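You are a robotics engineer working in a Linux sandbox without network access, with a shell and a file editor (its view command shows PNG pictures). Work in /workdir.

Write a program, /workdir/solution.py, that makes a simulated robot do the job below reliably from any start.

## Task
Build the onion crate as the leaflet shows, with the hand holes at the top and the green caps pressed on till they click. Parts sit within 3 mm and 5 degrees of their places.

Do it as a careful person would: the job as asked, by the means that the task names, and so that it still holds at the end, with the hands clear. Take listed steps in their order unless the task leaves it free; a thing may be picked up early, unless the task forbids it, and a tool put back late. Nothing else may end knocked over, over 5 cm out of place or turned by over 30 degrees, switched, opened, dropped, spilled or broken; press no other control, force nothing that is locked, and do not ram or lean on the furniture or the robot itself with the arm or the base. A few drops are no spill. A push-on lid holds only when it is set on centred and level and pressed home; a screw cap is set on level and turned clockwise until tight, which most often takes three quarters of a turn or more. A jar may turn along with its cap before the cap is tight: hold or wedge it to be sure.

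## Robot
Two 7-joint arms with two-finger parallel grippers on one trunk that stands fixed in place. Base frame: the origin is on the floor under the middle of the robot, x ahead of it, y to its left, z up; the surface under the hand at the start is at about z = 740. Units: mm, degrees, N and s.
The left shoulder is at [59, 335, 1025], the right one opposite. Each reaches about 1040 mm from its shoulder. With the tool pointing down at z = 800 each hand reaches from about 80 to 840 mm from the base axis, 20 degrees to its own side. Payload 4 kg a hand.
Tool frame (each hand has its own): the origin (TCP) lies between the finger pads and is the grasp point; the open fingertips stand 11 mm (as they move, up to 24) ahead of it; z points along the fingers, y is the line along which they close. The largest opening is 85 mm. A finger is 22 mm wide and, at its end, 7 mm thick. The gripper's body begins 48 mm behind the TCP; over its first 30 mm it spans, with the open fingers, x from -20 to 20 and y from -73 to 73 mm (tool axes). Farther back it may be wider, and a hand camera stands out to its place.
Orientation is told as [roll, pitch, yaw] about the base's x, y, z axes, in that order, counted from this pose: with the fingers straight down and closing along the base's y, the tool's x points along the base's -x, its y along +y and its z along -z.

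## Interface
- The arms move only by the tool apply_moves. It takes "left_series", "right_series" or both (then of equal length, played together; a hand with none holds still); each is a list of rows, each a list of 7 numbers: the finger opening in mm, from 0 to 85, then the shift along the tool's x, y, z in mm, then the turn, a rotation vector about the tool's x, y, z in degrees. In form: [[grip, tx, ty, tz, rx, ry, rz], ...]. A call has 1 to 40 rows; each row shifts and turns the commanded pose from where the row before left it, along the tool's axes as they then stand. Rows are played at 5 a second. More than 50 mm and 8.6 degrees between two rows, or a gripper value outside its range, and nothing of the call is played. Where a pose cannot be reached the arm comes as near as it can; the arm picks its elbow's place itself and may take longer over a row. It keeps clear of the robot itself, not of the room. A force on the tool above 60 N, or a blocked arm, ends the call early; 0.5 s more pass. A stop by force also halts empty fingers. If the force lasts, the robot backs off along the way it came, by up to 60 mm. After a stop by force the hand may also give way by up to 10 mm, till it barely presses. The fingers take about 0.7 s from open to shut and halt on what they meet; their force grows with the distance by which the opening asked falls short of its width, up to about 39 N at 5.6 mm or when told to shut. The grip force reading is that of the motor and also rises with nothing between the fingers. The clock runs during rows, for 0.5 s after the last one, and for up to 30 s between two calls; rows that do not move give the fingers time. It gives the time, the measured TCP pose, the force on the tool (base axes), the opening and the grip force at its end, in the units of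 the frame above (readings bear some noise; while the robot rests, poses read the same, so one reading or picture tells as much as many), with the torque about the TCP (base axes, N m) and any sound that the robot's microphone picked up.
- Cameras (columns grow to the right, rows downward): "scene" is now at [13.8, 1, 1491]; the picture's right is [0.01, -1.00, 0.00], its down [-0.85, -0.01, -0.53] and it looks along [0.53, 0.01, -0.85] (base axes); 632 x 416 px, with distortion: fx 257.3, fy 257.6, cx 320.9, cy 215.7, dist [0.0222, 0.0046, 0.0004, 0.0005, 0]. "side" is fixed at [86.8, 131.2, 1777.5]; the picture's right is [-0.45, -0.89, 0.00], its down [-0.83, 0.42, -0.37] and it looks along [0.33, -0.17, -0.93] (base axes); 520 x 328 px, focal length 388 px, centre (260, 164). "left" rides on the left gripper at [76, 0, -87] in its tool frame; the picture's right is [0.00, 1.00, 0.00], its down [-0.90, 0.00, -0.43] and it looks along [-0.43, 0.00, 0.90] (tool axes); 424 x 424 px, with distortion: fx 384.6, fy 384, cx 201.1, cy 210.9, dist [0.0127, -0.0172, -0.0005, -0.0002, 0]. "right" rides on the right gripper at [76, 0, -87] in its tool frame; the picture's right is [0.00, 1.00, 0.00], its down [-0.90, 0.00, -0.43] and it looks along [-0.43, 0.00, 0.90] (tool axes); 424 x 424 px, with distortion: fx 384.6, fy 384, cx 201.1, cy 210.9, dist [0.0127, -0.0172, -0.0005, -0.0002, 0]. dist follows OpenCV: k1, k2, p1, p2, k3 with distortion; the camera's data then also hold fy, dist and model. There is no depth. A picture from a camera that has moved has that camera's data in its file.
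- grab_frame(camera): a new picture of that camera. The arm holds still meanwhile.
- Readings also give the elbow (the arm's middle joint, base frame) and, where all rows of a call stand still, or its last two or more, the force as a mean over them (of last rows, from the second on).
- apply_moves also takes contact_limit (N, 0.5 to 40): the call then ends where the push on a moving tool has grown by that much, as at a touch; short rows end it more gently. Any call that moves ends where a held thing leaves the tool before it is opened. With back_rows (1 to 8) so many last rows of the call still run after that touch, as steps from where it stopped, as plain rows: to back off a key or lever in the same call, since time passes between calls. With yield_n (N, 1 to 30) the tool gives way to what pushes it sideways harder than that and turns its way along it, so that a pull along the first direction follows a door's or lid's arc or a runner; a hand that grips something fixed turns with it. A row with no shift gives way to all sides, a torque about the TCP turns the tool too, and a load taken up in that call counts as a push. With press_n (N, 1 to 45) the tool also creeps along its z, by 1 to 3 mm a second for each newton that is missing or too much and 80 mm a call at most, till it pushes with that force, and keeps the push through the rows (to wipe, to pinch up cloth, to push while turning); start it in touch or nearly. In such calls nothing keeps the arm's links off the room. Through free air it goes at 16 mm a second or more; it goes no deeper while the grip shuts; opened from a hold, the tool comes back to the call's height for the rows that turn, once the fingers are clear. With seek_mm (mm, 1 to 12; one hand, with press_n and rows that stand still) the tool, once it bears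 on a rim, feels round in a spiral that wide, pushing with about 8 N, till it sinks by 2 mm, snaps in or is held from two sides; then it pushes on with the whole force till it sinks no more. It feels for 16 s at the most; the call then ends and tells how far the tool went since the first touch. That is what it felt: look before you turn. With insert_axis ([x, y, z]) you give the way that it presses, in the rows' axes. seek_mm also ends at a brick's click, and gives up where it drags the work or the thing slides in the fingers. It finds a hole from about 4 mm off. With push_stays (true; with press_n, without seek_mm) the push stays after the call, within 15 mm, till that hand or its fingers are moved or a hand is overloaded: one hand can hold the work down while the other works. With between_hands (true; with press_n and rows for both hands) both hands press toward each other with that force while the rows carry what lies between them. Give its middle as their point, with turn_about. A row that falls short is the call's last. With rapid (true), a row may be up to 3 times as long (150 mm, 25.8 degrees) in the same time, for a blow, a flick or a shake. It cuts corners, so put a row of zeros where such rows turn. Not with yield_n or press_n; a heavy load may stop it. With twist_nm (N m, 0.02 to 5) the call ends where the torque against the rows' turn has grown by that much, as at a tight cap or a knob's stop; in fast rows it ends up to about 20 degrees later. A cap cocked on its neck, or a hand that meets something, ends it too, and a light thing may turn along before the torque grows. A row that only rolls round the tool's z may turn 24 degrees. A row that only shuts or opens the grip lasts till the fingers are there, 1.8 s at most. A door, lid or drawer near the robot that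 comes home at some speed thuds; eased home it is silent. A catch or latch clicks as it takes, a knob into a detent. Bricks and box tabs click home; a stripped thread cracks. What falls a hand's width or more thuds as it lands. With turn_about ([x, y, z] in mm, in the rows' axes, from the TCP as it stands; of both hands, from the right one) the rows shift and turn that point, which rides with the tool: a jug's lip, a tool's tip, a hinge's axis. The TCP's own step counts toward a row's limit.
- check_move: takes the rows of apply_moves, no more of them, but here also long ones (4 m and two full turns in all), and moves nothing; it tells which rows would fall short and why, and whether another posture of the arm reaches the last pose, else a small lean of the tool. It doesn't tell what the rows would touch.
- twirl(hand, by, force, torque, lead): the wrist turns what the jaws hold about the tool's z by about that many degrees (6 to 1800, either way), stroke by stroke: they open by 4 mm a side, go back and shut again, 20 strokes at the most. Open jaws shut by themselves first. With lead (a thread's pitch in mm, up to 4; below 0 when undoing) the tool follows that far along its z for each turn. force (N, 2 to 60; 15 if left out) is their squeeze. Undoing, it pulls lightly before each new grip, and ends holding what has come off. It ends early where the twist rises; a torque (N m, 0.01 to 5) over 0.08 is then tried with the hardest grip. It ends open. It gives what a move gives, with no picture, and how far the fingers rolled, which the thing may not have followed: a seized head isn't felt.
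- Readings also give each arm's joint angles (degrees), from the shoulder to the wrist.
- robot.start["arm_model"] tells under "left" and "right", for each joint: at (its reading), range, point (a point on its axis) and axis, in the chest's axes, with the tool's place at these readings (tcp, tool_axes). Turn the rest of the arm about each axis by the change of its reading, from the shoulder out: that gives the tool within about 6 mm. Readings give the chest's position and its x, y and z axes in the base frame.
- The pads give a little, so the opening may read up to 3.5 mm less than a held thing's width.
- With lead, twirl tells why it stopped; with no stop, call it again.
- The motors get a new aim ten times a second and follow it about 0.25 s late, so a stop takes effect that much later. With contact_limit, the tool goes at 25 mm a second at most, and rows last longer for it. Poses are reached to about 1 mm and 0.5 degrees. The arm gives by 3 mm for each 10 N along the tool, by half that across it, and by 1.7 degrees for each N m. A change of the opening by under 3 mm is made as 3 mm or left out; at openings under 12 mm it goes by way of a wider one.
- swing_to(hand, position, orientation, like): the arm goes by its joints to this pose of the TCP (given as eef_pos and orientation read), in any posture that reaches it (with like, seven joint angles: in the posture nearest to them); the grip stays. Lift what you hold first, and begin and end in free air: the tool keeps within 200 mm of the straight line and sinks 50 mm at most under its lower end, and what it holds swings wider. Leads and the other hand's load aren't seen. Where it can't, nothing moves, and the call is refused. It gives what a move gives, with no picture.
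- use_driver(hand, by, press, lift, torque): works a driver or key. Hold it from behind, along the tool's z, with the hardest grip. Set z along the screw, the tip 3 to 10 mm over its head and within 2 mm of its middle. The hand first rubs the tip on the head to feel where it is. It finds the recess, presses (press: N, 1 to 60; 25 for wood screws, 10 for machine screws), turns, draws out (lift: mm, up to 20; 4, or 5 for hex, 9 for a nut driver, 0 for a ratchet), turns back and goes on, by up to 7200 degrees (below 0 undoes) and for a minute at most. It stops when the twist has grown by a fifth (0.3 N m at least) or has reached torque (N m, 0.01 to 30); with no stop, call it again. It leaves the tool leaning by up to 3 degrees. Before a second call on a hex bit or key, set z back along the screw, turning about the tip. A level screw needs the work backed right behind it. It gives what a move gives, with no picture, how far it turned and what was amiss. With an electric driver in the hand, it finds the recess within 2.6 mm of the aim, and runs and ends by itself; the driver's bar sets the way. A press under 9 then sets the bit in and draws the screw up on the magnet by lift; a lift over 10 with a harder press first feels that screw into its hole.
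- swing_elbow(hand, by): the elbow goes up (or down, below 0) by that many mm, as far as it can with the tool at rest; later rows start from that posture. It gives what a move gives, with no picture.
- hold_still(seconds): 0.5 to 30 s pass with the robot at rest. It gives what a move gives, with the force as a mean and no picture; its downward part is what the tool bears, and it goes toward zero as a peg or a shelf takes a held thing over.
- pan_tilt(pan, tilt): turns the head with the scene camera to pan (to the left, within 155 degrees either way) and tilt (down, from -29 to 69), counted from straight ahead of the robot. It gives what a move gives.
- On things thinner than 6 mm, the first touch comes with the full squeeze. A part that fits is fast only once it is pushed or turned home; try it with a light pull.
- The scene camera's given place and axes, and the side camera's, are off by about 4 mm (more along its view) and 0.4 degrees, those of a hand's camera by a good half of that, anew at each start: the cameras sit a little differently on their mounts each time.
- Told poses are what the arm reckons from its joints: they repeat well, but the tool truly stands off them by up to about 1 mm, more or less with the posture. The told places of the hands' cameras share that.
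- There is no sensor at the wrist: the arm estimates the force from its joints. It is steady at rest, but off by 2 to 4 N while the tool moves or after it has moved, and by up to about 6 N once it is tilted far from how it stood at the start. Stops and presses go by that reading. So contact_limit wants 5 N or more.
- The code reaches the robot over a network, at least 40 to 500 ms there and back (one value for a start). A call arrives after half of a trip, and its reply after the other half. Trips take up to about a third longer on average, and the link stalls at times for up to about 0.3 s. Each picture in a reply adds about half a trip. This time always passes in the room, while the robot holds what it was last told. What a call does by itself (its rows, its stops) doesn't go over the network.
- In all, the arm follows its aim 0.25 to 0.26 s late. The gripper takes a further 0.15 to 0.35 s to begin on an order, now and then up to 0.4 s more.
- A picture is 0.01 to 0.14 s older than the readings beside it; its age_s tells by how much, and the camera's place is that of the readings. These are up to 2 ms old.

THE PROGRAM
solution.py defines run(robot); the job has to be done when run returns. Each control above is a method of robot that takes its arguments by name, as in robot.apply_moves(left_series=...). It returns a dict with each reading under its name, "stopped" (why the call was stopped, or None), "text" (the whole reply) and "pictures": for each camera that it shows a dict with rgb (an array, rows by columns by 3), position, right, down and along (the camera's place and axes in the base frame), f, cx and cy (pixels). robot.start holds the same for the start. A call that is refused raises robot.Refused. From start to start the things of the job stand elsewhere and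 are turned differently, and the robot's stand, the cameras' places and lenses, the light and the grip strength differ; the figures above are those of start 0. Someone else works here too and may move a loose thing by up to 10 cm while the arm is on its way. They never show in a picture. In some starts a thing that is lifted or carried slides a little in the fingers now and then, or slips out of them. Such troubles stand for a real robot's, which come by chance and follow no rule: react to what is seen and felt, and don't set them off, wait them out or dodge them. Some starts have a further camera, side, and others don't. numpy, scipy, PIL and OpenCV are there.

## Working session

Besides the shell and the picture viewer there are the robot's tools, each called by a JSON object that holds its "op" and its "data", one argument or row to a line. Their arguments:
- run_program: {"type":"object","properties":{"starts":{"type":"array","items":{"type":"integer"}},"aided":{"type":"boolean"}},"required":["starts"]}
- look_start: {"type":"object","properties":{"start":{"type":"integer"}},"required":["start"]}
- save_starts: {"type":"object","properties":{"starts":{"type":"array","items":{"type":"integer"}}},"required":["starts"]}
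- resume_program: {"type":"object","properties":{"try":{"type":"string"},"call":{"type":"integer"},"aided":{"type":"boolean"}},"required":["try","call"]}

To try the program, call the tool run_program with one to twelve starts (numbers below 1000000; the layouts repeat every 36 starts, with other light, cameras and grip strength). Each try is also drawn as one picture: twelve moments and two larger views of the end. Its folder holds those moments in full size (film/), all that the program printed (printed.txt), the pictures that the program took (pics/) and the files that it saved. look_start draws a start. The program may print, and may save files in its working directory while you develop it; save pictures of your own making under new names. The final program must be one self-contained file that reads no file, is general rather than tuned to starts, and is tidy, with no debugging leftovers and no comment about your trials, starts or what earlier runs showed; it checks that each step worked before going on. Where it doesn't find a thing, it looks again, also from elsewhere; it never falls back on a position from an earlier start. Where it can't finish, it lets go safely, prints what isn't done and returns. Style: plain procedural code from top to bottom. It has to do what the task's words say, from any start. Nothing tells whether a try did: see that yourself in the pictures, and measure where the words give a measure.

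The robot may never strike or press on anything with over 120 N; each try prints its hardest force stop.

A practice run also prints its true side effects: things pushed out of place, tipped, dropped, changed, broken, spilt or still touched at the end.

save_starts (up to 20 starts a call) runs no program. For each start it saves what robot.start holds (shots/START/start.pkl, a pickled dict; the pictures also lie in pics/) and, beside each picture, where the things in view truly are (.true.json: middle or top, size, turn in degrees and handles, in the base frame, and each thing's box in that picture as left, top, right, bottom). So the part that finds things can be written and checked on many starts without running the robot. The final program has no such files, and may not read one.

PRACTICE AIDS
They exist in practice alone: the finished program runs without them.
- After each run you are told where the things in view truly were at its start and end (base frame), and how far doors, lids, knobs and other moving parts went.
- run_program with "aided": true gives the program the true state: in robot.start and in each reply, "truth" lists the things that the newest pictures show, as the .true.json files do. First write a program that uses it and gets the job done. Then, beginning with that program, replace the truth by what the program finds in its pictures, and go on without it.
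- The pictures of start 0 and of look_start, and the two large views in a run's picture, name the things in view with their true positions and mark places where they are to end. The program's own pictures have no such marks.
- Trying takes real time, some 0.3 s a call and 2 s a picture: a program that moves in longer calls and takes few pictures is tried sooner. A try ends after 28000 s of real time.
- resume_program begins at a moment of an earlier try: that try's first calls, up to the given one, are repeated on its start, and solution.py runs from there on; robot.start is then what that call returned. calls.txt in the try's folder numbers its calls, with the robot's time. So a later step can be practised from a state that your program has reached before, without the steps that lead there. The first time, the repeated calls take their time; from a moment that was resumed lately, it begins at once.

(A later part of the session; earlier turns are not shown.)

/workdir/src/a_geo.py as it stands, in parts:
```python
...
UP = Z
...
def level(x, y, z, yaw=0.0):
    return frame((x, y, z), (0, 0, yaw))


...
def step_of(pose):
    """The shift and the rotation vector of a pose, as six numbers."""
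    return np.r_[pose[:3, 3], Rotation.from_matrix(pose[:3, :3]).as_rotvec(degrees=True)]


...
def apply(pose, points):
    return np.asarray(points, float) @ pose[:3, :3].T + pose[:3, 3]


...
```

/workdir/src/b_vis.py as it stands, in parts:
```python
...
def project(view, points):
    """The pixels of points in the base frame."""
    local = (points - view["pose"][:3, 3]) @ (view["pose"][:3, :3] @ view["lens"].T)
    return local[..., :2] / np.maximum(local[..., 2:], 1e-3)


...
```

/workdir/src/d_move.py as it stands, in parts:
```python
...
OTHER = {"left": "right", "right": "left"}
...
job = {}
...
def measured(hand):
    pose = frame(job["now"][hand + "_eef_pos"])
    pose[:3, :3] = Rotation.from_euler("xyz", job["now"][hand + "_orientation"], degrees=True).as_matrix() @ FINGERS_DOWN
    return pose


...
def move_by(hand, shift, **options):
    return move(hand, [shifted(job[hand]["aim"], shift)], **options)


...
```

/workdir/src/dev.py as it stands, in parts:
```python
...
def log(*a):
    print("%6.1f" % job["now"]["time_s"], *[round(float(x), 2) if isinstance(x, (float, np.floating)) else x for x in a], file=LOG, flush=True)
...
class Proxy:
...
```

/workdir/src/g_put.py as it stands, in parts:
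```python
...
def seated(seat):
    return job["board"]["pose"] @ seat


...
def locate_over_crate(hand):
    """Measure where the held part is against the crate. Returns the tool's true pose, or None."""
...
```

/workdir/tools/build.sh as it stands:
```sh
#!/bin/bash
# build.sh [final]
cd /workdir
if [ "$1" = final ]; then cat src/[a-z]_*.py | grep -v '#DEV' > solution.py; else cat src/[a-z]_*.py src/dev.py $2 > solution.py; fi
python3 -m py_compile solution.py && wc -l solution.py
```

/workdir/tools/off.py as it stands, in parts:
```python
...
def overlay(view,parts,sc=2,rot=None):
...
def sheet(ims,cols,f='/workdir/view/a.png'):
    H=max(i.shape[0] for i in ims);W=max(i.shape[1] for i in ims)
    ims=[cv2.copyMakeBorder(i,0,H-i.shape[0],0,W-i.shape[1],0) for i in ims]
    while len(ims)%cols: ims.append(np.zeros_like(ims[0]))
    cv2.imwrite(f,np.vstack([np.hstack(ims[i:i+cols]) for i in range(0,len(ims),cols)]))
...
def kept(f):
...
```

```bash
cd /workdir && cat tools/off.py tools/show.py tools/ev.sh; python3 - <<'E'
import json,glob
f=sorted(glob.glob('shots/*/pics/*scene*.true.json'))[0]
print(open(f).read()[:1500])
E
nproc; free -g
```

```text
# offline helpers
import sys,glob,pickle,json,numpy as np,cv2
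np.set_printoptions(precision=2,suppress=True,linewidth=170)
exec(''.join(open(f).read() for f in sorted(glob.glob('/workdir/src/[a-z]_*.py'))))
def truth(s):
    th={}
    for f in glob.glob(f'/workdir/shots/{s}/pics/*.true.json'):
        for t in json.load(open(f))['things']: th[(t['name'],tuple(t['centre']))]=t
    return list(th.values())
def true_parts(s):
    T=truth(s); g=lambda n:[t for t in T if t['name']==n]
    b=g('bottom board')[0]; board=new_part('board',level(*b['centre'][:2],758,b['yaw']))
    sl=sorted(g('slat')+g('top rail'),key=lambda t:t['centre'][0]); d=np.subtract(sl[-1]['centre'],sl[0]['centre'])
    lm=new_part('left mat',level(*sl[0]['centre'][:2],748,np.degrees(np.arctan2(d[1],d[0]))))
    po=sorted(g('corner post'),key=lambda t:t['centre'][1]); d=np.subtract(po[-1]['centre'],po[0]['centre'])
    rm=new_part('right mat',level(*np.mean([t['centre'] for t in po],0)[:2],748,np.degrees(np.arctan2(d[1],d[0]))-90))
    P=[board,lm,rm]
    for m in (lm,rm): P+=[new_part(k,m['pose']@q) for k,q in LAID_OUT[m['kind']]]
    return P
def overlay(view,parts,sc=2,rot=None):
    im=cv2.resize((view['image'][:,:,::-1]**0.85*255).astype(np.uint8),None,fx=sc,fy=sc,interpolation=cv2.INTER_CUBIC)
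    if parts:
        e=visible_edges(view,parts); off,sure=match_edges(view,e,2.5)
        for p,o,s,w in zip(e['pixels'],off,sure,e['weight']):
            if not w: continue
            c=(0,255,0) if s>0.1 and abs(o)<1 else (0,0,255)
            cv2.circle(im,tuple(np.round((p*sc+(sc-1)/2)*16).astype(int)),12,c,-1,cv2.LINE_AA,4)
    if rot is None: rot=view['camera'] in('left','right')
    return np.ascontiguousarray(im[::-1,::-1]) if rot else im
def sheet(ims,cols,f='/workdir/view/a.png'):
    H=max(i.shape[0] for i in ims);W=max(i.shape[1] for i in ims)
    ims=[cv2.copyMakeBorder(i,0,H-i.shape[0],0,W-i.shape[1],0) for i in ims]
    while len(ims)%cols: ims.append(np.zeros_like(ims[0]))
    cv2.imwrite(f,np.vstack([np.hstack(ims[i:i+cols]) for i in range(0,len(ims),cols)]))
HE0={'right':frame([-1.63,1.02,.49],[-.15,.08,.05]),'left':frame([.12,-2.19,4.88],[-.06,.06,.06])}
def oldview(f,cam,parts,gap=85):
    p=pickle.load(open(f,'rb')); v=make_view(cam,p,HE0.get(cam,np.eye(4)),parts,[])
    if cam in HE0: v['hands']=[(v['told']@inv(CAMERA_ON_TOOL),hand_boxes(gap)[:10])]
    return v
def log(*a): print(*a)
def keep(*a): pass
def kept(f):
    vs=pickle.load(open(glob.glob(f)[0],'rb'))
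    for v in vs: v['image']=cv2.imdecode(v['png'],-1).astype(np.float32)/255; v['parts']=vs[0]['parts']
    for v in vs:
        if 'lens' not in v:
            K=v['lens']=np.array([[v['focal'][0],0,v['centre'][0]],[0,v['focal'][1],v['centre'][1]],[0,0,1.]])
            v['image']=cv2.remap(v['image'],*cv2.initUndistortRectifyMap(K,v['dist'],None,K,v['image'].shape[1::-1],cv2.CV_32FC1),cv2.INTER_CUBIC,borderMode=cv2.BORDER_REPLICATE)
    return vs
# show.py cols scale files... : overlays of kept views
exec(open('/workdir/tools/off.py').read())
ims=[]
for f in sys.argv[3:]:
    for v in kept(f):
        im=overlay(v,[p for p in v['parts'] if p['kind']!='leaflet'],float(sys.argv[2])); cv2.putText(im,f.split('/')[-1][:-4]+' '+v['camera'],(3,14),0,0.5,(0,255,255),1); ims.append(im)
sheet(ims,int(sys.argv[1]))
#!/bin/bash
grep -hE "INJECTED|SETBACK|FOUND|PASS|held out|take over|turn |^ *[0-9.]+ cap |STOP|then|draw" "$@" | cut -c1-210
{"time_s": 0.0, "things": [{"name": "bottom board", "centre": [535.0, 30.0, 749.0], "size": [244.0, 164.0, 18.0], "yaw": -90.0, "tilt": 0, "foot_top_z": [740.0, 758.0], "box": [277, 183, 350, 225]}, {"name": "slat", "centre": [360.0, 320.0, 765.0], "size": [197.0, 7.0, 34.0], "yaw": -90.0, "tilt": 0, "foot_top_z": [748.0, 782.0], "box": [185, 243, 252, 249]}, {"name": "slat", "centre": [398.0, 320.0, 765.0], "size": [197.0, 7.0, 34.0], "yaw": -90.0, "tilt": 0, "foot_top_z": [748.0, 782.0], "box": [188, 231, 254, 239]}, {"name": "slat", "centre": [436.0, 320.0, 765.0], "size": [197.0, 7.0, 34.0], "yaw": -90.0, "tilt": 0, "foot_top_z": [748.0, 782.0], "box": [191, 221, 256, 228]}, {"name": "slat", "centre": [474.0, 320.0, 765.0], "size": [197.0, 7.0, 34.0], "yaw": -90.0, "tilt": 0, "foot_top_z": [748.0, 782.0], "box": [195, 211, 257, 218]}, {"name":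 "slat", "centre": [512.0, 320.0, 765.0], "size": [197.0, 7.0, 34.0], "yaw": -90.0, "tilt": 0, "foot_top_z": [748.0, 782.0], "box": [198, 202, 259, 209]}, {"name": "slat", "centre": [550.0, 320.0, 765.0], "size": [197.0, 7.0, 34.0], "yaw": -90.0, "tilt": 0, "foot_top_z": [748.0, 782.0], "box": [201, 193, 260, 200]}, {"name": "top rail", "centre": [582.0, 320.0, 761.0], "size": [240.0, 26.0, 10.0], "yaw": -90.0, "tilt": 0, "foot_top_z": [756.0, 766.0], "box": [198, 186, 267, 194]}, {"name": "top rail", "centre": [630.0, 320.0, 761.0], "size": [240.0, 26.0, 10.0], "yaw": -90.0, "tilt": 0, "foot_top_z": [756.0, 766.0], "box": [201, 176,
2
               total        used        free      shared  buff/cache   available
Mem:               3           0           3           0           0           3
Swap:              0           0           0
```

```bash
cd /workdir && awk '{t=$0} /99[0-9]\.[0-9]|100[0-9]\.[0-9]|101[0-2]\.[0-9]/{print substr($0,1,200)}' runs/018_start3/calls.txt | head -30; ls runs/018_start3 | sed -n 55,80p; head -c 600 runs/018_start3/calls.txt; grep -n "down short" runs/018_start3/log.txt runs/018_start0/log.txt runs/018_start7/log.txt runs/018_start12/log.txt runs/014_start*/log.txt | awk '$NF>4' | cut -c1-120
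```

```text
482 990.6 s apply_moves
483 990.9 s grab_frame
484 991.4 s grab_frame
485 993.7 s apply_moves
486 997.1 s apply_moves
487 997.4 s grab_frame
488 997.8 s grab_frame
489 1000.1 s apply_moves
490 1001.6 s apply_moves
491 1001.8 s grab_frame
492 1002.3 s grab_frame
493 1008.3 s apply_moves
494 1011.4 s apply_moves
495 1011.7 s grab_frame
496 1012.2 s grab_frame
k052_take_end_board.pkl
k053_held_end_board.pkl
k054_held_end_board.pkl
k055_held_end_board.pkl
k056_held_end_board.pkl
k057_held_end_board.pkl
k058_placed_end_board.pkl
k059_take_slat.pkl
k060_held_slat.pkl
k061_held_slat.pkl
k062_held_slat.pkl
k063_placed_slat.pkl
k064_take_slat.pkl
k065_board.pkl
k066_lost_slat.pkl
k067_take_slat.pkl
k068_held_slat.pkl
k069_held_slat.pkl
k070_held_slat.pkl
k071_nocrate.pkl
k072_board.pkl
k073_held_slat.pkl
k074_board.pkl
k075_board.pkl
k076_lost_slat.pkl
k077_take_slat.pkl
1 0.9 s apply_moves
2 15.4 s swing_to
3 16.6 s apply_moves
4 19.4 s swing_to
5 20.7 s pan_tilt
6 21.0 s grab_frame
7 24.8 s apply_moves
8 25.1 s grab_frame
9 27.9 s apply_moves
10 28.2 s grab_frame
11 31.8 s apply_moves
12 32.1 s grab_frame
13 36.4 s apply_moves
14 36.7 s grab_frame
15 40.5 s apply_moves
16 40.7 s grab_frame
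17 48.0 s apply_moves
18 50.6 s apply_moves
19 50.8 s grab_frame
20 53.8 s apply_moves
21 54.1 s grab_frame
22 58.2 s apply_moves
23 58.4 s grab_frame
24 62.2 s apply_moves
25 62.5 s grab_frame
26 66.5 s apply_moves
27 66.7 s grab_frame
28 68.8 s check_move
29 71.6 s applyruns/018_start3/log.txt:243: 807.8 down short 35.93
runs/018_start3/log.txt:303:1008.3 down short 22.83
runs/018_start3/log.txt:342:1146.4 down short 18.36
runs/018_start3/log.txt:378:1278.6 down short 24.55
runs/018_start3/log.txt:415:1414.1 down short 21.92
runs/018_start3/log.txt:449:1547.4 down short 22.0
runs/018_start3/log.txt:485:1680.7 down short 23.68
runs/018_start3/log.txt:525:1818.0 down short 22.22
runs/018_start3/log.txt:539:1860.5 down short 23.76
runs/018_start12/log.txt:269: 719.6 down short 16.39
runs/014_start0/log.txt:124: 426.1 down short 100.85
runs/014_start0/log.txt:138: 462.1 down short 101.24
runs/014_start0/log.txt:373:1366.3 down short 5.94
runs/014_start3/log.txt:84: 287.8 down short 12.45
runs/014_start4/log.txt:86: 253.5 down short 14.34
runs/014_start5/log.txt:292: 892.2 down short 9.34
runs/014_start5/log.txt:327: 981.5 down short 8.07
runs/014_start5/log.txt:380:1162.5 down short 9.38
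runs/014_start7/log.txt:75: 233.9 down short 10.88
runs/014_start7/log.txt:93: 279.5 down short 12.3
runs/014_start7/log.txt:116: 320.4 down short 12.57
runs/014_start7/log.txt:134: 366.2 down short 13.01
runs/014_start7/log.txt:172: 444.8 down short 9.9
runs/014_start8/log.txt:89: 246.2 down short 13.0
```

```bash
cd /workdir && sed -n 226,270p runs/018_start3/log.txt | cut -c1-200; cat > /tmp/x.py <<'E'

def rel_truth(tag):
    T = job.get("truth", [])
    b = [t for t in T if t["name"] == "bottom board"]
    B = job["board"]["pose"]
    for t in T:
        p = apply(inv(B), t["centre"])
        if norm(p[:2]) < 160: log("   T", tag, t["name"], p, t["yaw"], t["tilt"])
def restore():
    state, steps = pickle.load(open("/workdir/runs/018_start3/s0440.pkl", "rb"))
    job.update(state)
    vs = pickle.load(open("/workdir/runs/018_start3/k070_held_slat.pkl", "rb"))
    job["things"] = vs[0]["parts"]
    job["board"] = [p for p in job["things"] if p["kind"] == "board"][0]
    part = max((p for p in job["things"] if p["kind"] == "slat"), key=lambda p: p["pose"][2, 3])
    job["left"].update({"holds": part, "in hand": inv(vs[0]["tool"]) @ part["pose"], "grip": 0, "width": 7, "gap": 18})
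    return part
def run(robot):
    robot = Proxy(robot)
    job.update(robot=robot, now=robot.hold_still(seconds=0.5))
    part = restore()
    for h in OTHER: job[h]["aim"] = measured(h)
    seat = level(0, 65, 0, 0)
    if (inv(seated(seat)) @ part["pose"])[0, 0] < 0: seat = level(0, 65, 0, 180)
    for k in range(7):
        locate_over_crate("left")
        log("off", step_of(inv(seated(seat)) @ part["pose"]), job["now"]["left_ft_force"])
        rel_truth(k)
        move_by("left", -UP * (4 if k < 4 else 10), stride=2, rest=2)
E
tools/build.sh dev /tmp/x.py
```

```text
 767.3 CHECKPOINT call 372 end board 1 cpu 93.06
 767.3 WAY right end board 0.58 room (10.0, 0) grasp [ 1.38 -0.   84.23] [-0.   20.37] rolls -131 -70
 776.5 take end board [-0.52 -1.19  0.01  0.   -0.   -0.23] found 0.96 200 lag [-0.8   0.86  0.08] (array([ 0.43, -1.59, -0.  ]), -92.0, 0)
 783.1 gripped True 7.2 [1.4, -0.1, 0.3]
 788.9   crate [-0.71 -1.27  0.02] 0.88 1 350 [-2.3  -1.65  0.19]
 788.9   held [ 2.88 -0.18 -1.27 -0.09  0.75  0.14] f 0.86 223 (array([ 3.1 , -0.88,  0.24]), 2.0, 1)
 788.9   off [-0.7  -0.62 52.76  0.02  0.69 -0.24] 1.13
 794.5   crate [1.76 1.   0.01] 0.89 1 331 [-0.53 -1.09  0.26]
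 794.5   held [-1.56  0.36  0.78  0.52 -0.05  0.49] f 0.92 225 (array([ 1.49,  0.29, -0.32]), 2.0, 0)
 794.5   off [-0.8  -0.79  0.33  0.54  0.13  0.64] 2.47
 798.2   crate [ 1.36 -0.38 -0.02] 0.91 1 332 [ 0.92 -1.39  0.3 ]
 798.2   held [0.39 0.15 0.13 0.24 0.04 0.16] f 0.92 212 (array([ 1.65,  0.29, -0.6 ]), 2.0, 0)
 798.2   off [ 0.39 -0.44  0.6   0.26 -0.3   0.28] 1.19
 802.0   crate [ 0.33 -0.03 -0.13] 0.9 1 332 [ 1.23 -1.4   0.26]
 802.0   held [-0.45  0.01  0.39  0.14  0.02 -0.01] f 0.92 234 (array([ 1.14,  0.72, -0.23]), 2.0, 0)
 802.0   off [-0.33 -0.24  0.23  0.36  0.08 -0.03] 0.93
 807.8   push 110.33 8 stopped [  1.3  -0.8 -71.4] [-0.1, 0.0, -0.9]
 807.8 down short 35.93
 813.0   push 40.93 16 - [ -3.2   1.2 -35.7] [-1.9, -1.1, 6.6]
 813.0   crate [-2.04  0.51 -0.27] 0.85 2 275 [-0.67 -0.02 -0.02]
 813.0   held [ 0.23 -0.12 -0.86  0.19 -0.28 -0.27] f 0.88 101 (array([1.19, 0.44, 0.73]), 2.0, 0)
 813.0 then 3.44 -0.61 [ 2.83  1.75 -0.73  0.55  0.09  0.19]
 817.0   push 11.2 14 stopped [-0.1  0.4 -1.6] [-0.1, -1.6, -0.4]
 823.5   crate [ 0.52 -0.13  0.66] 0.89 1 367 [-0.47 -0.02  0.35]
 823.5 placed [-0.19  0.37 -0.54  0.2   0.14 -0.18] 0.98 0.59 -0.38  (array([ 0.57, -0.15,  0.54]), 2.0, 0)
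 823.5 CHECKPOINT call 408 slat 2 cpu 96.96
 823.5 WAY left slat 0.31 room (3.9, 0) grasp [-2.07  0.   29.46] [-0. 10.] rolls 129 -51
 833.1    resync right [ 3.5 -3.7 -3.8 -0.2 -0.2  0.1]
 836.3    home right [-25.0, 10.8, 5.7, 88.2, -1.3, 81.2, 120.7]
 846.4 take slat [-0.11 -1.14  0.    0.   -0.    0.6 ] found 1.0 166 lag [ 2.61 -0.37  0.92] (array([0.43, 0.41, 0.  ]), -94.0, 0)
 852.9 gripped True 6.8 [-0.4, -1.0, 0.7]
 860.7   crate [-0.1  -0.03 -0.08] 0.85 1 397 [-2.06 -1.73  0.64]
 860.7   held [-0.15 -0.07  0.   -0.1  -0.   -0.13] f 0.79 158 (array([ 0.27,  0.54, -0.02]), 92.0, 0)
 860.7   off [-1.78 -2.14 53.02  0.02  0.06 -0.07] 2.88
 866.4   crate [-0.07  0.06 -0.03] 0.82 1 348 [-2.07 -1.72  0.66]
 866.4   held [ 0.4  -0.32 -0.25 -0.84 -0.07 -0.03] f 0.92 238 (array([-0.44, -0.08,  0.13]), 92.0, 0)
 866.4   off [-0.18  0.73 -0.13  0.87  0.14 -0.1 ] 0.91
 870.4   crate [ 0.14  0.23 -0.01] 0.83 1 347 [-2.   -1.51  0.68]
 870.4   held [-0.25  0.13  0.27 -0.13 -0.06  0.08] f 0.87 239 (array([-0.19, -0.1 , -0.64]), 92.0, 1)
 870.4   off [-0.35  0.16 -0.36  0.48  0.2  -0.07] 0.45
 877.3   push 110.02 8 - [  -0.4   -0.6 -106.4] [0.0, -0.3, 8.4]
 877.3 down short 0.62
 879.1   push 11.2 14 stopped [ 0.1 -0.1 -0.6] [0.0, -0.3, 2.5]
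 885.4   crate [-0.19 -0.58  0.07] 0.88 1 395 [-2.28 -1.88  0.46]
 885.4 placed [-0.18 -0.46 -0.03 -0.28 -0.05 -0.21] 0.95 0.85 0.08  (array([ 0.79, -0.08,  0.03]), 92.0, 0)
2075 solution.py
```

{"op": "resume_program", "data": {
  "try": "018_start3",
  "call": 492,
  "aided": true
}}

```text
start 3: the program ran to its end; ended at 1030 s after 22 calls; force stops 0; side effects: crate slat3 is still touched; picture: runs/019_start3/film.png
truly, at the start (base frame, mm): bottom board middle [545.0, 76.0, 749.0], turned -88.0 degrees; slat middle [363.0, 392.0, 765.0], turned -94.0 degrees; slat middle [401.0, 389.0, 765.0], turned -94.0 degrees; slat middle [439.0, 386.0, 765.0], turned -94.0 degrees; slat middle [477.0, 383.0, 765.0], turned -94.0 degrees; slat middle [515.0, 380.0, 765.0], turned -94.0 degrees; slat middle [553.0, 378.0, 765.0], turned -94.0 degrees; top rail middle [585.0, 375.0, 761.0], turned -94.0 degrees; top rail middle [632.0, 372.0, 761.0], turned -94.0 degrees; corner post middle [465.0, -115.0, 820.0], turned -92.0 degrees; corner post middle [463.0, -179.0, 820.0], turned -92.0 degrees; corner post middle [461.0, -243.0, 820.0], turned -92.0 degrees; corner post middle [458.0, -307.0, 820.0], turned -92.0 degrees; end board middle [542.0, -213.0, 799.0], turned -92.0 degrees; end board middle [607.0, -216.0, 799.0], turned -92.0 degrees; ball cap middle [389.0, -16.0, 752.0], turned 36.0 degrees
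truly, at the end (base frame, mm): bottom board middle [543.0, 76.0, 749.0], turned -87.0 degrees; slat middle [363.0, 392.0, 765.0], turned -94.0 degrees; slat middle [401.0, 389.0, 765.0], turned -94.0 degrees; slat middle [478.0, 74.0, 775.0], turned 92.0 degrees; slat middle [607.0, 77.0, 838.0], turned 93.0 degrees; slat middle [678.0, 80.0, 743.0], turned 93.0 degrees; slat middle [553.0, 378.0, 765.0], turned -94.0 degrees; top rail middle [585.0, 375.0, 761.0], turned -94.0 degrees; top rail middle [632.0, 372.0, 761.0], turned -94.0 degrees; corner post middle [612.0, -26.0, 812.0], turned 94.0 degrees; corner post middle [483.0, -31.0, 812.0], turned 3.0 degrees; corner post middle [473.0, 178.0, 812.0], turned -87.0 degrees; corner post middle [603.0, 184.0, 812.0], turned 93.0 degrees; end board middle [547.0, -29.0, 809.0], turned -178.0 degrees; end board middle [539.0, 181.0, 809.0], turned 2.0 degrees; ball cap middle [389.0, -16.0, 752.0], turned 36.0 degrees
```

```bash
cd /workdir && cut -c1-170 runs/019_start3/log.txt
```

```text
1003.7   crate [ 0.16 -0.06 -0.08] 0.81 3 273 [-1.33 -2.42  0.82]
1003.7   held [ 0.41 -0.01 -0.22  0.04  0.1   0.02] f 0.83 272 (array([0.26, 1.31, 0.78]), 93.0, 1)
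1003.7 off [ -0.7   -0.01 107.22   0.3   -0.04   0.34] [2.2, -1.7, 0.6]
1003.7    T 0 bottom board [-0.4   1.11 -9.  ] -87.0 0
1003.7    T 0 slat [ -0.82 -63.92  17.  ] 92.0 0
1003.7    T 0 slat [ -2.01  65.21 125.  ] 93.0 1
1003.7    T 0 slat [  0.64 136.16 -15.  ] 93.0 90
1003.7    T 0 corner post [104.14  67.25  54.  ] 93.0 0
1003.7    T 0 corner post [104.29 -62.84  54.  ] 3.0 0
1003.7    T 0 corner post [-105.94  -65.01   54.  ] -88.0 0
1003.7    T 0 corner post [-106.09   65.09   54.  ] 93.0 0
1003.7    T 0 end board [103.71   2.22  51.  ] -178.0 0
1003.7    T 0 end board [-105.48    1.02   51.  ] 2.0 0
1007.1   crate [-0.44  0.3   0.08] 0.82 3 273 [-1.82 -2.13  0.85]
1007.1   held [ 0.03  0.09 -0.2  -0.11  0.05  0.09] f 0.89 271 (array([-0.02,  0.94,  0.28]), 93.0, 1)
1007.1 off [ -0.63  -0.04 102.72   0.18   0.11   0.42] [1.7, -0.4, 1.2]
1007.1    T 1 bottom board [ 0.04  0.82 -9.  ] -87.0 0
1007.1    T 1 slat [ -0.41 -64.21  17.  ] 92.0 0
1007.1    T 1 slat [ -1.54  64.92 120.  ] 93.0 1
1007.1    T 1 slat [  1.14 135.87 -15.  ] 93.0 90
1007.1    T 1 corner post [104.61  66.92  54.  ] 93.0 0
1007.1    T 1 corner post [104.7  -63.18  54.  ] 3.0 0
1007.1    T 1 corner post [-105.52  -65.25   54.  ] -88.0 0
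1007.1    T 1 corner post [-105.61   64.85   54.  ] 93.0 0
1007.1    T 1 end board [104.16   1.89  51.  ] -178.0 0
1007.1    T 1 end board [-105.03    0.78   51.  ] 2.0 0
1010.5   crate [ 0.3  -0.06  0.01] 0.82 1 271 [-1.45 -2.2   0.94]
1010.5   held [ 0.55  0.05  0.   -0.13  1.33  0.11] f 0.9 278 (array([-0.33,  1.62,  0.1 ]), 93.0, 2)
1010.5 off [-0.75  0.32 99.91  0.12  1.78  0.58] [0.0, -0.7, 4.0]
1010.5    T 2 bottom board [-0.21  0.91 -9.  ] -87.0 0
1010.5    T 2 slat [ -0.59 -64.12  17.  ] 92.0 0
1010.5    T 2 slat [ -1.86  65.01 117.  ] 93.0 2
1010.5    T 2 slat [  0.74 135.97 -15.  ] 93.0 90
1010.5    T 2 corner post [104.29  67.12  54.  ] 93.0 0
1010.5    T 2 corner post [104.52 -62.97  54.  ] 3.0 0
1010.5    T 2 corner post [-105.7   -65.27   54.  ] -88.0 0
1010.5    T 2 corner post [-105.94   64.83   54.  ] 93.0 0
1010.5    T 2 end board [103.91   2.09  51.  ] -178.0 0
1010.5    T 2 end board [-105.28    0.76   51.  ] 2.0 0
1013.6   crate [0.21 0.05 0.08] 0.82 3 273 [-1.28 -2.3   0.99]
1013.6   held [ 0.68 -0.06  0.55  0.06  2.19 -0.13] f 0.91 271 (array([0.12, 1.09, 0.73]), 93.0, 4)
1013.6 off [-1.15 -0.1  96.31  0.23  3.97  0.36] [1.9, -0.4, 4.4]
1013.6    T 3 bottom board [-0.42  0.93 -9.  ] -87.0 0
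1013.6    T 3 slat [ -0.82 -64.1   17.  ] 92.0 0
1013.6    T 3 slat [ -1.06  65.   114.  ] 93.0 4
1013.6    T 3 slat [  0.56 135.99 -15.  ] 93.0 90
1013.6    T 3 corner post [104.05  66.13  54.  ] 93.0 1
1013.6    T 3 corner post [104.29 -62.97  54.  ] 3.0 0
1013.6    T 3 corner post [-105.93  -65.22   54.  ] -88.0 0
1013.6    T 3 corner post [-106.14   64.87   54.  ] 93.0 0
1013.6    T 3 end board [103.65   1.1   51.  ] -178.0 0
1013.6    T 3 end board [-105.5    0.8   51. ] 2.0 0
1017.4   crate [-0.14  0.19  0.12] 0.83 1 271 [-1.41 -2.15  0.97]
1017.4   held [ 0.7   0.06 -0.21  0.06  2.51  0.07] f 0.91 267 (array([-0.09,  1.24,  0.94]), 93.0, 6)
1017.4 off [-1.49 -0.05 92.17  0.18  6.48  0.34] [1.7, -0.1, 4.3]
1017.4    T 4 bottom board [-0.25  0.8  -9.  ] -87.0 0
1017.4    T 4 slat [ -0.72 -64.23  17.  ] 92.0 0
1017.4    T 4 slat [ -0.81  64.86 110.  ] 93.0 6
1017.4    T 4 slat [  0.89 135.85 -15.  ] 93.0 90
1017.4    T 4 corner post [104.3   65.87  54.  ] 93.0 1
1017.4    T 4 corner post [104.39 -63.23  54.  ] 3.0 0
1017.4    T 4 corner post [-105.83  -65.24   54.  ] -88.0 0
1017.4    T 4 corner post [-105.89   64.86   54.  ] 93.0 0
1017.4    T 4 end board [103.83   0.84  51.  ] -178.0 0
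1017.4    T 4 end board [-105.32    0.79   51.  ] 2.0 0
1021.0   crate [ 0.09 -0.24  0.11] 0.81 3 270 [-1.98 -2.16  0.65]
1021.0   held [1.16 0.01 0.11 0.1  5.93 0.06] f 0.9 243 (array([0.15, 0.33, 1.13]), 93.0, 12)
1021.0 off [-3.19  0.03 82.27  0.24 12.43  0.28] [0.0, -0.9, 2.9]
1021.0    T 5 bottom board [-0.33  1.1  -9.  ] -87.0 0
1021.0    T 5 slat [ -0.85 -63.93  17.  ] 92.0 0
1021.0    T 5 slat [  0.15  65.13 100.  ] 93.0 12
1021.0    T 5 slat [  0.9  136.15 -15.  ] 93.0 90
1021.0    T 5 corner post [105.26  66.06  54.  ] 93.0 1
1021.0    T 5 corner post [105.27 -63.04  54.  ] 3.0 0
1021.0    T 5 corner post [-105.96  -64.86   54.  ] -88.0 0
1021.0    T 5 corner post [-105.93   65.24   54.  ] 93.0 0
1021.0    T 5 end board [104.74   1.03  51.  ] -178.0 1
1021.0    T 5 end board [-105.41    1.17   51.  ] 2.0 0
1025.3   crate [0.04 0.16 0.18] 0.81 3 268 [-1.57 -2.28  0.85]
1025.3   held [ 1.58 -0.04  0.45  0.07  5.61 -0.06] f 0.89 248 (array([0.08, 0.36, 0.48]), 93.0, 18)
1025.3 off [-4.56 -0.01 73.35  0.32 18.03 -0.05] [0.5, -0.4, 3.9]
1025.3    T 6 bottom board [-0.33  0.96 -9.  ] -87.0 0
1025.3    T 6 slat [ -1.05 -64.07  17.  ] 92.0 0
1025.3    T 6 slat [ 0.34 64.98 90.  ] 93.0 18
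1025.3    T 6 slat [  1.31 136.01 -15.  ] 93.0 90
1025.3    T 6 corner post [104.46  65.64  54.  ] 93.0 1
1025.3    T 6 corner post [104.07 -63.46  54.  ] 3.0 0
1025.3    T 6 corner post [-106.16  -64.68   54.  ] -88.0 0
1025.3    T 6 corner post [-105.73   65.42   54.  ] 93.0 0
1025.3    T 6 end board [104.75   0.57  51.  ] -178.0 0
1025.3    T 6 end board [-105.41    1.35   51.  ] 2.0 0
```

```bash
cd /workdir && ls runs/019_start3/*.pkl && python3 tools/show.py 2 2.2 runs/019_start3/k002_held_slat.pkl
```

```text
runs/019_start3/k001_held_slat.pkl
runs/019_start3/k002_held_slat.pkl
runs/019_start3/k003_held_slat.pkl
runs/019_start3/k004_held_slat.pkl
runs/019_start3/k005_held_slat.pkl
runs/019_start3/k006_held_slat.pkl
runs/019_start3/k007_held_slat.pkl
```

View /workdir/view/a.png

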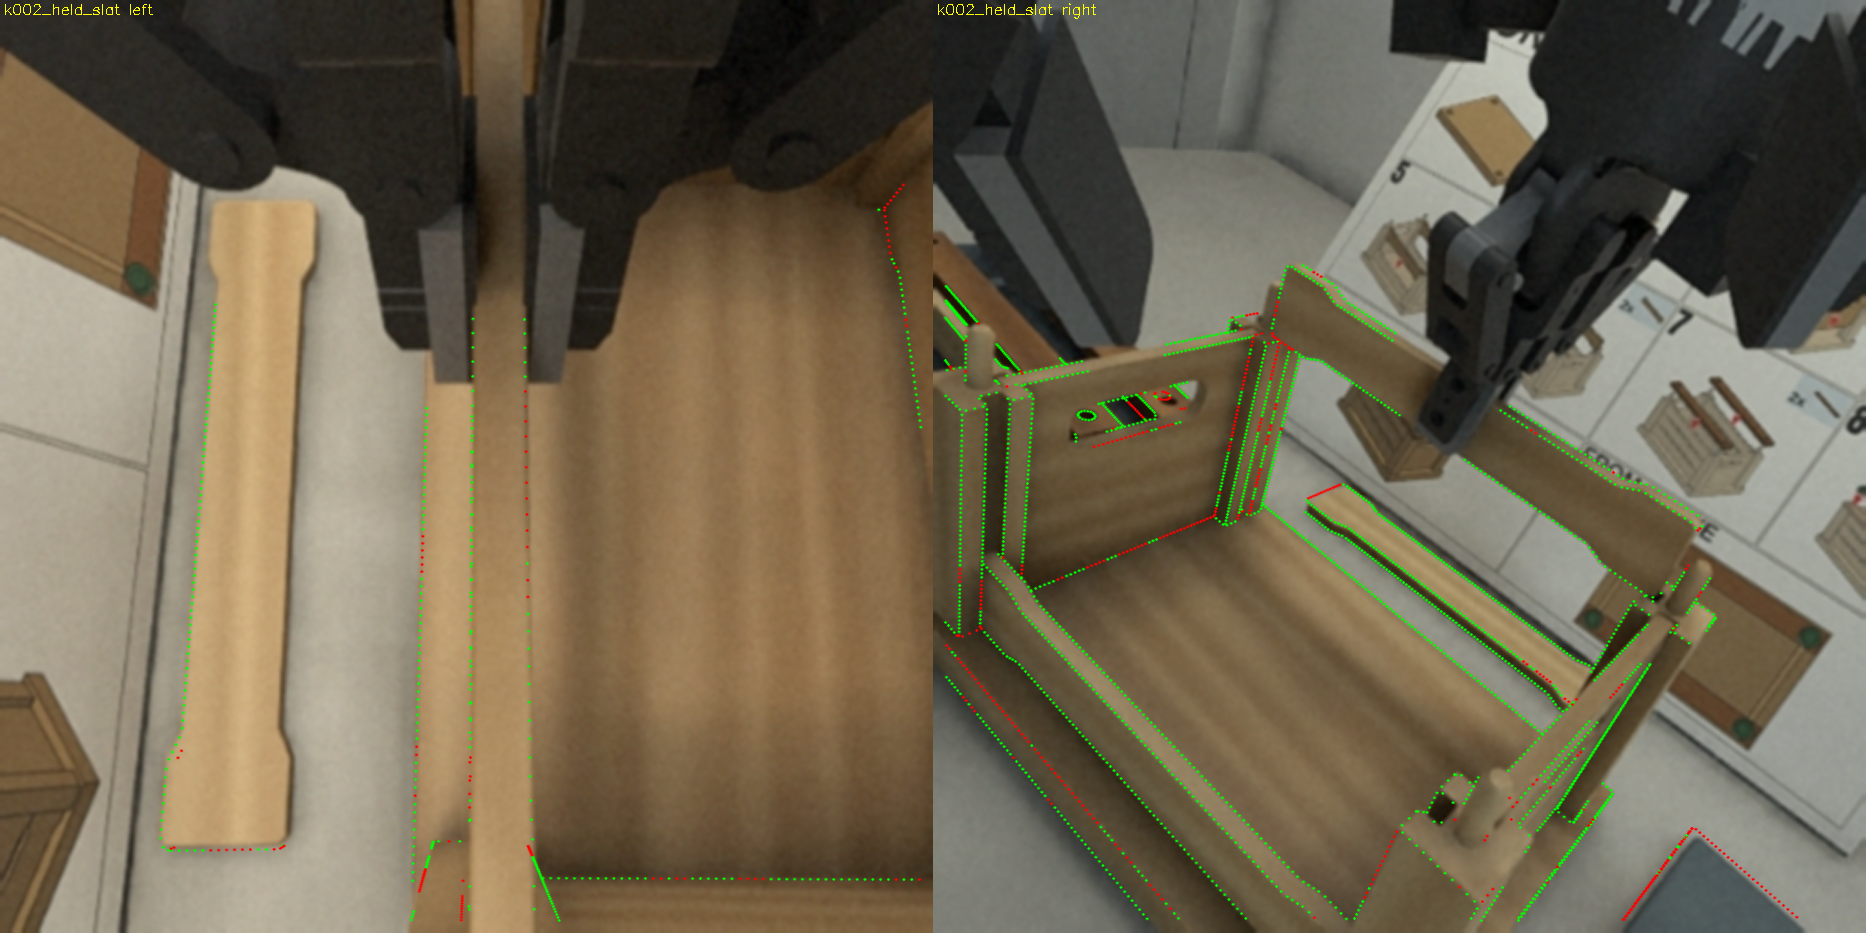

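```bash
cd /workdir && cat > /tmp/v.py <<'E'
exec(open('/workdir/tools/off.py').read())
ims=[]
for k in (2,3,4,6):
    v=kept(f'/workdir/runs/019_start3/k00{k}_held_slat.pkl')[1]
    B=[p for p in v['parts'] if p['kind']=='board'][0]['pose']
    for x in (-99,99):
        c=project(v,apply(B,(x,65,103))).astype(int)
        for parts in ([],[p for p in v['parts'] if p['kind']!='leaflet']):
            im=overlay(v,parts,7,rot=False)
            im=cv2.copyMakeBorder(im,300,300,300,300,0)
            x0,y0=c*7+300
            ims.append(np.ascontiguousarray(im[y0-200:y0+200,x0-220:x0+220][::-1,::-1]))
sheet(ims,4)
E
python3 /tmp/v.py
```

```text
(no output)
```

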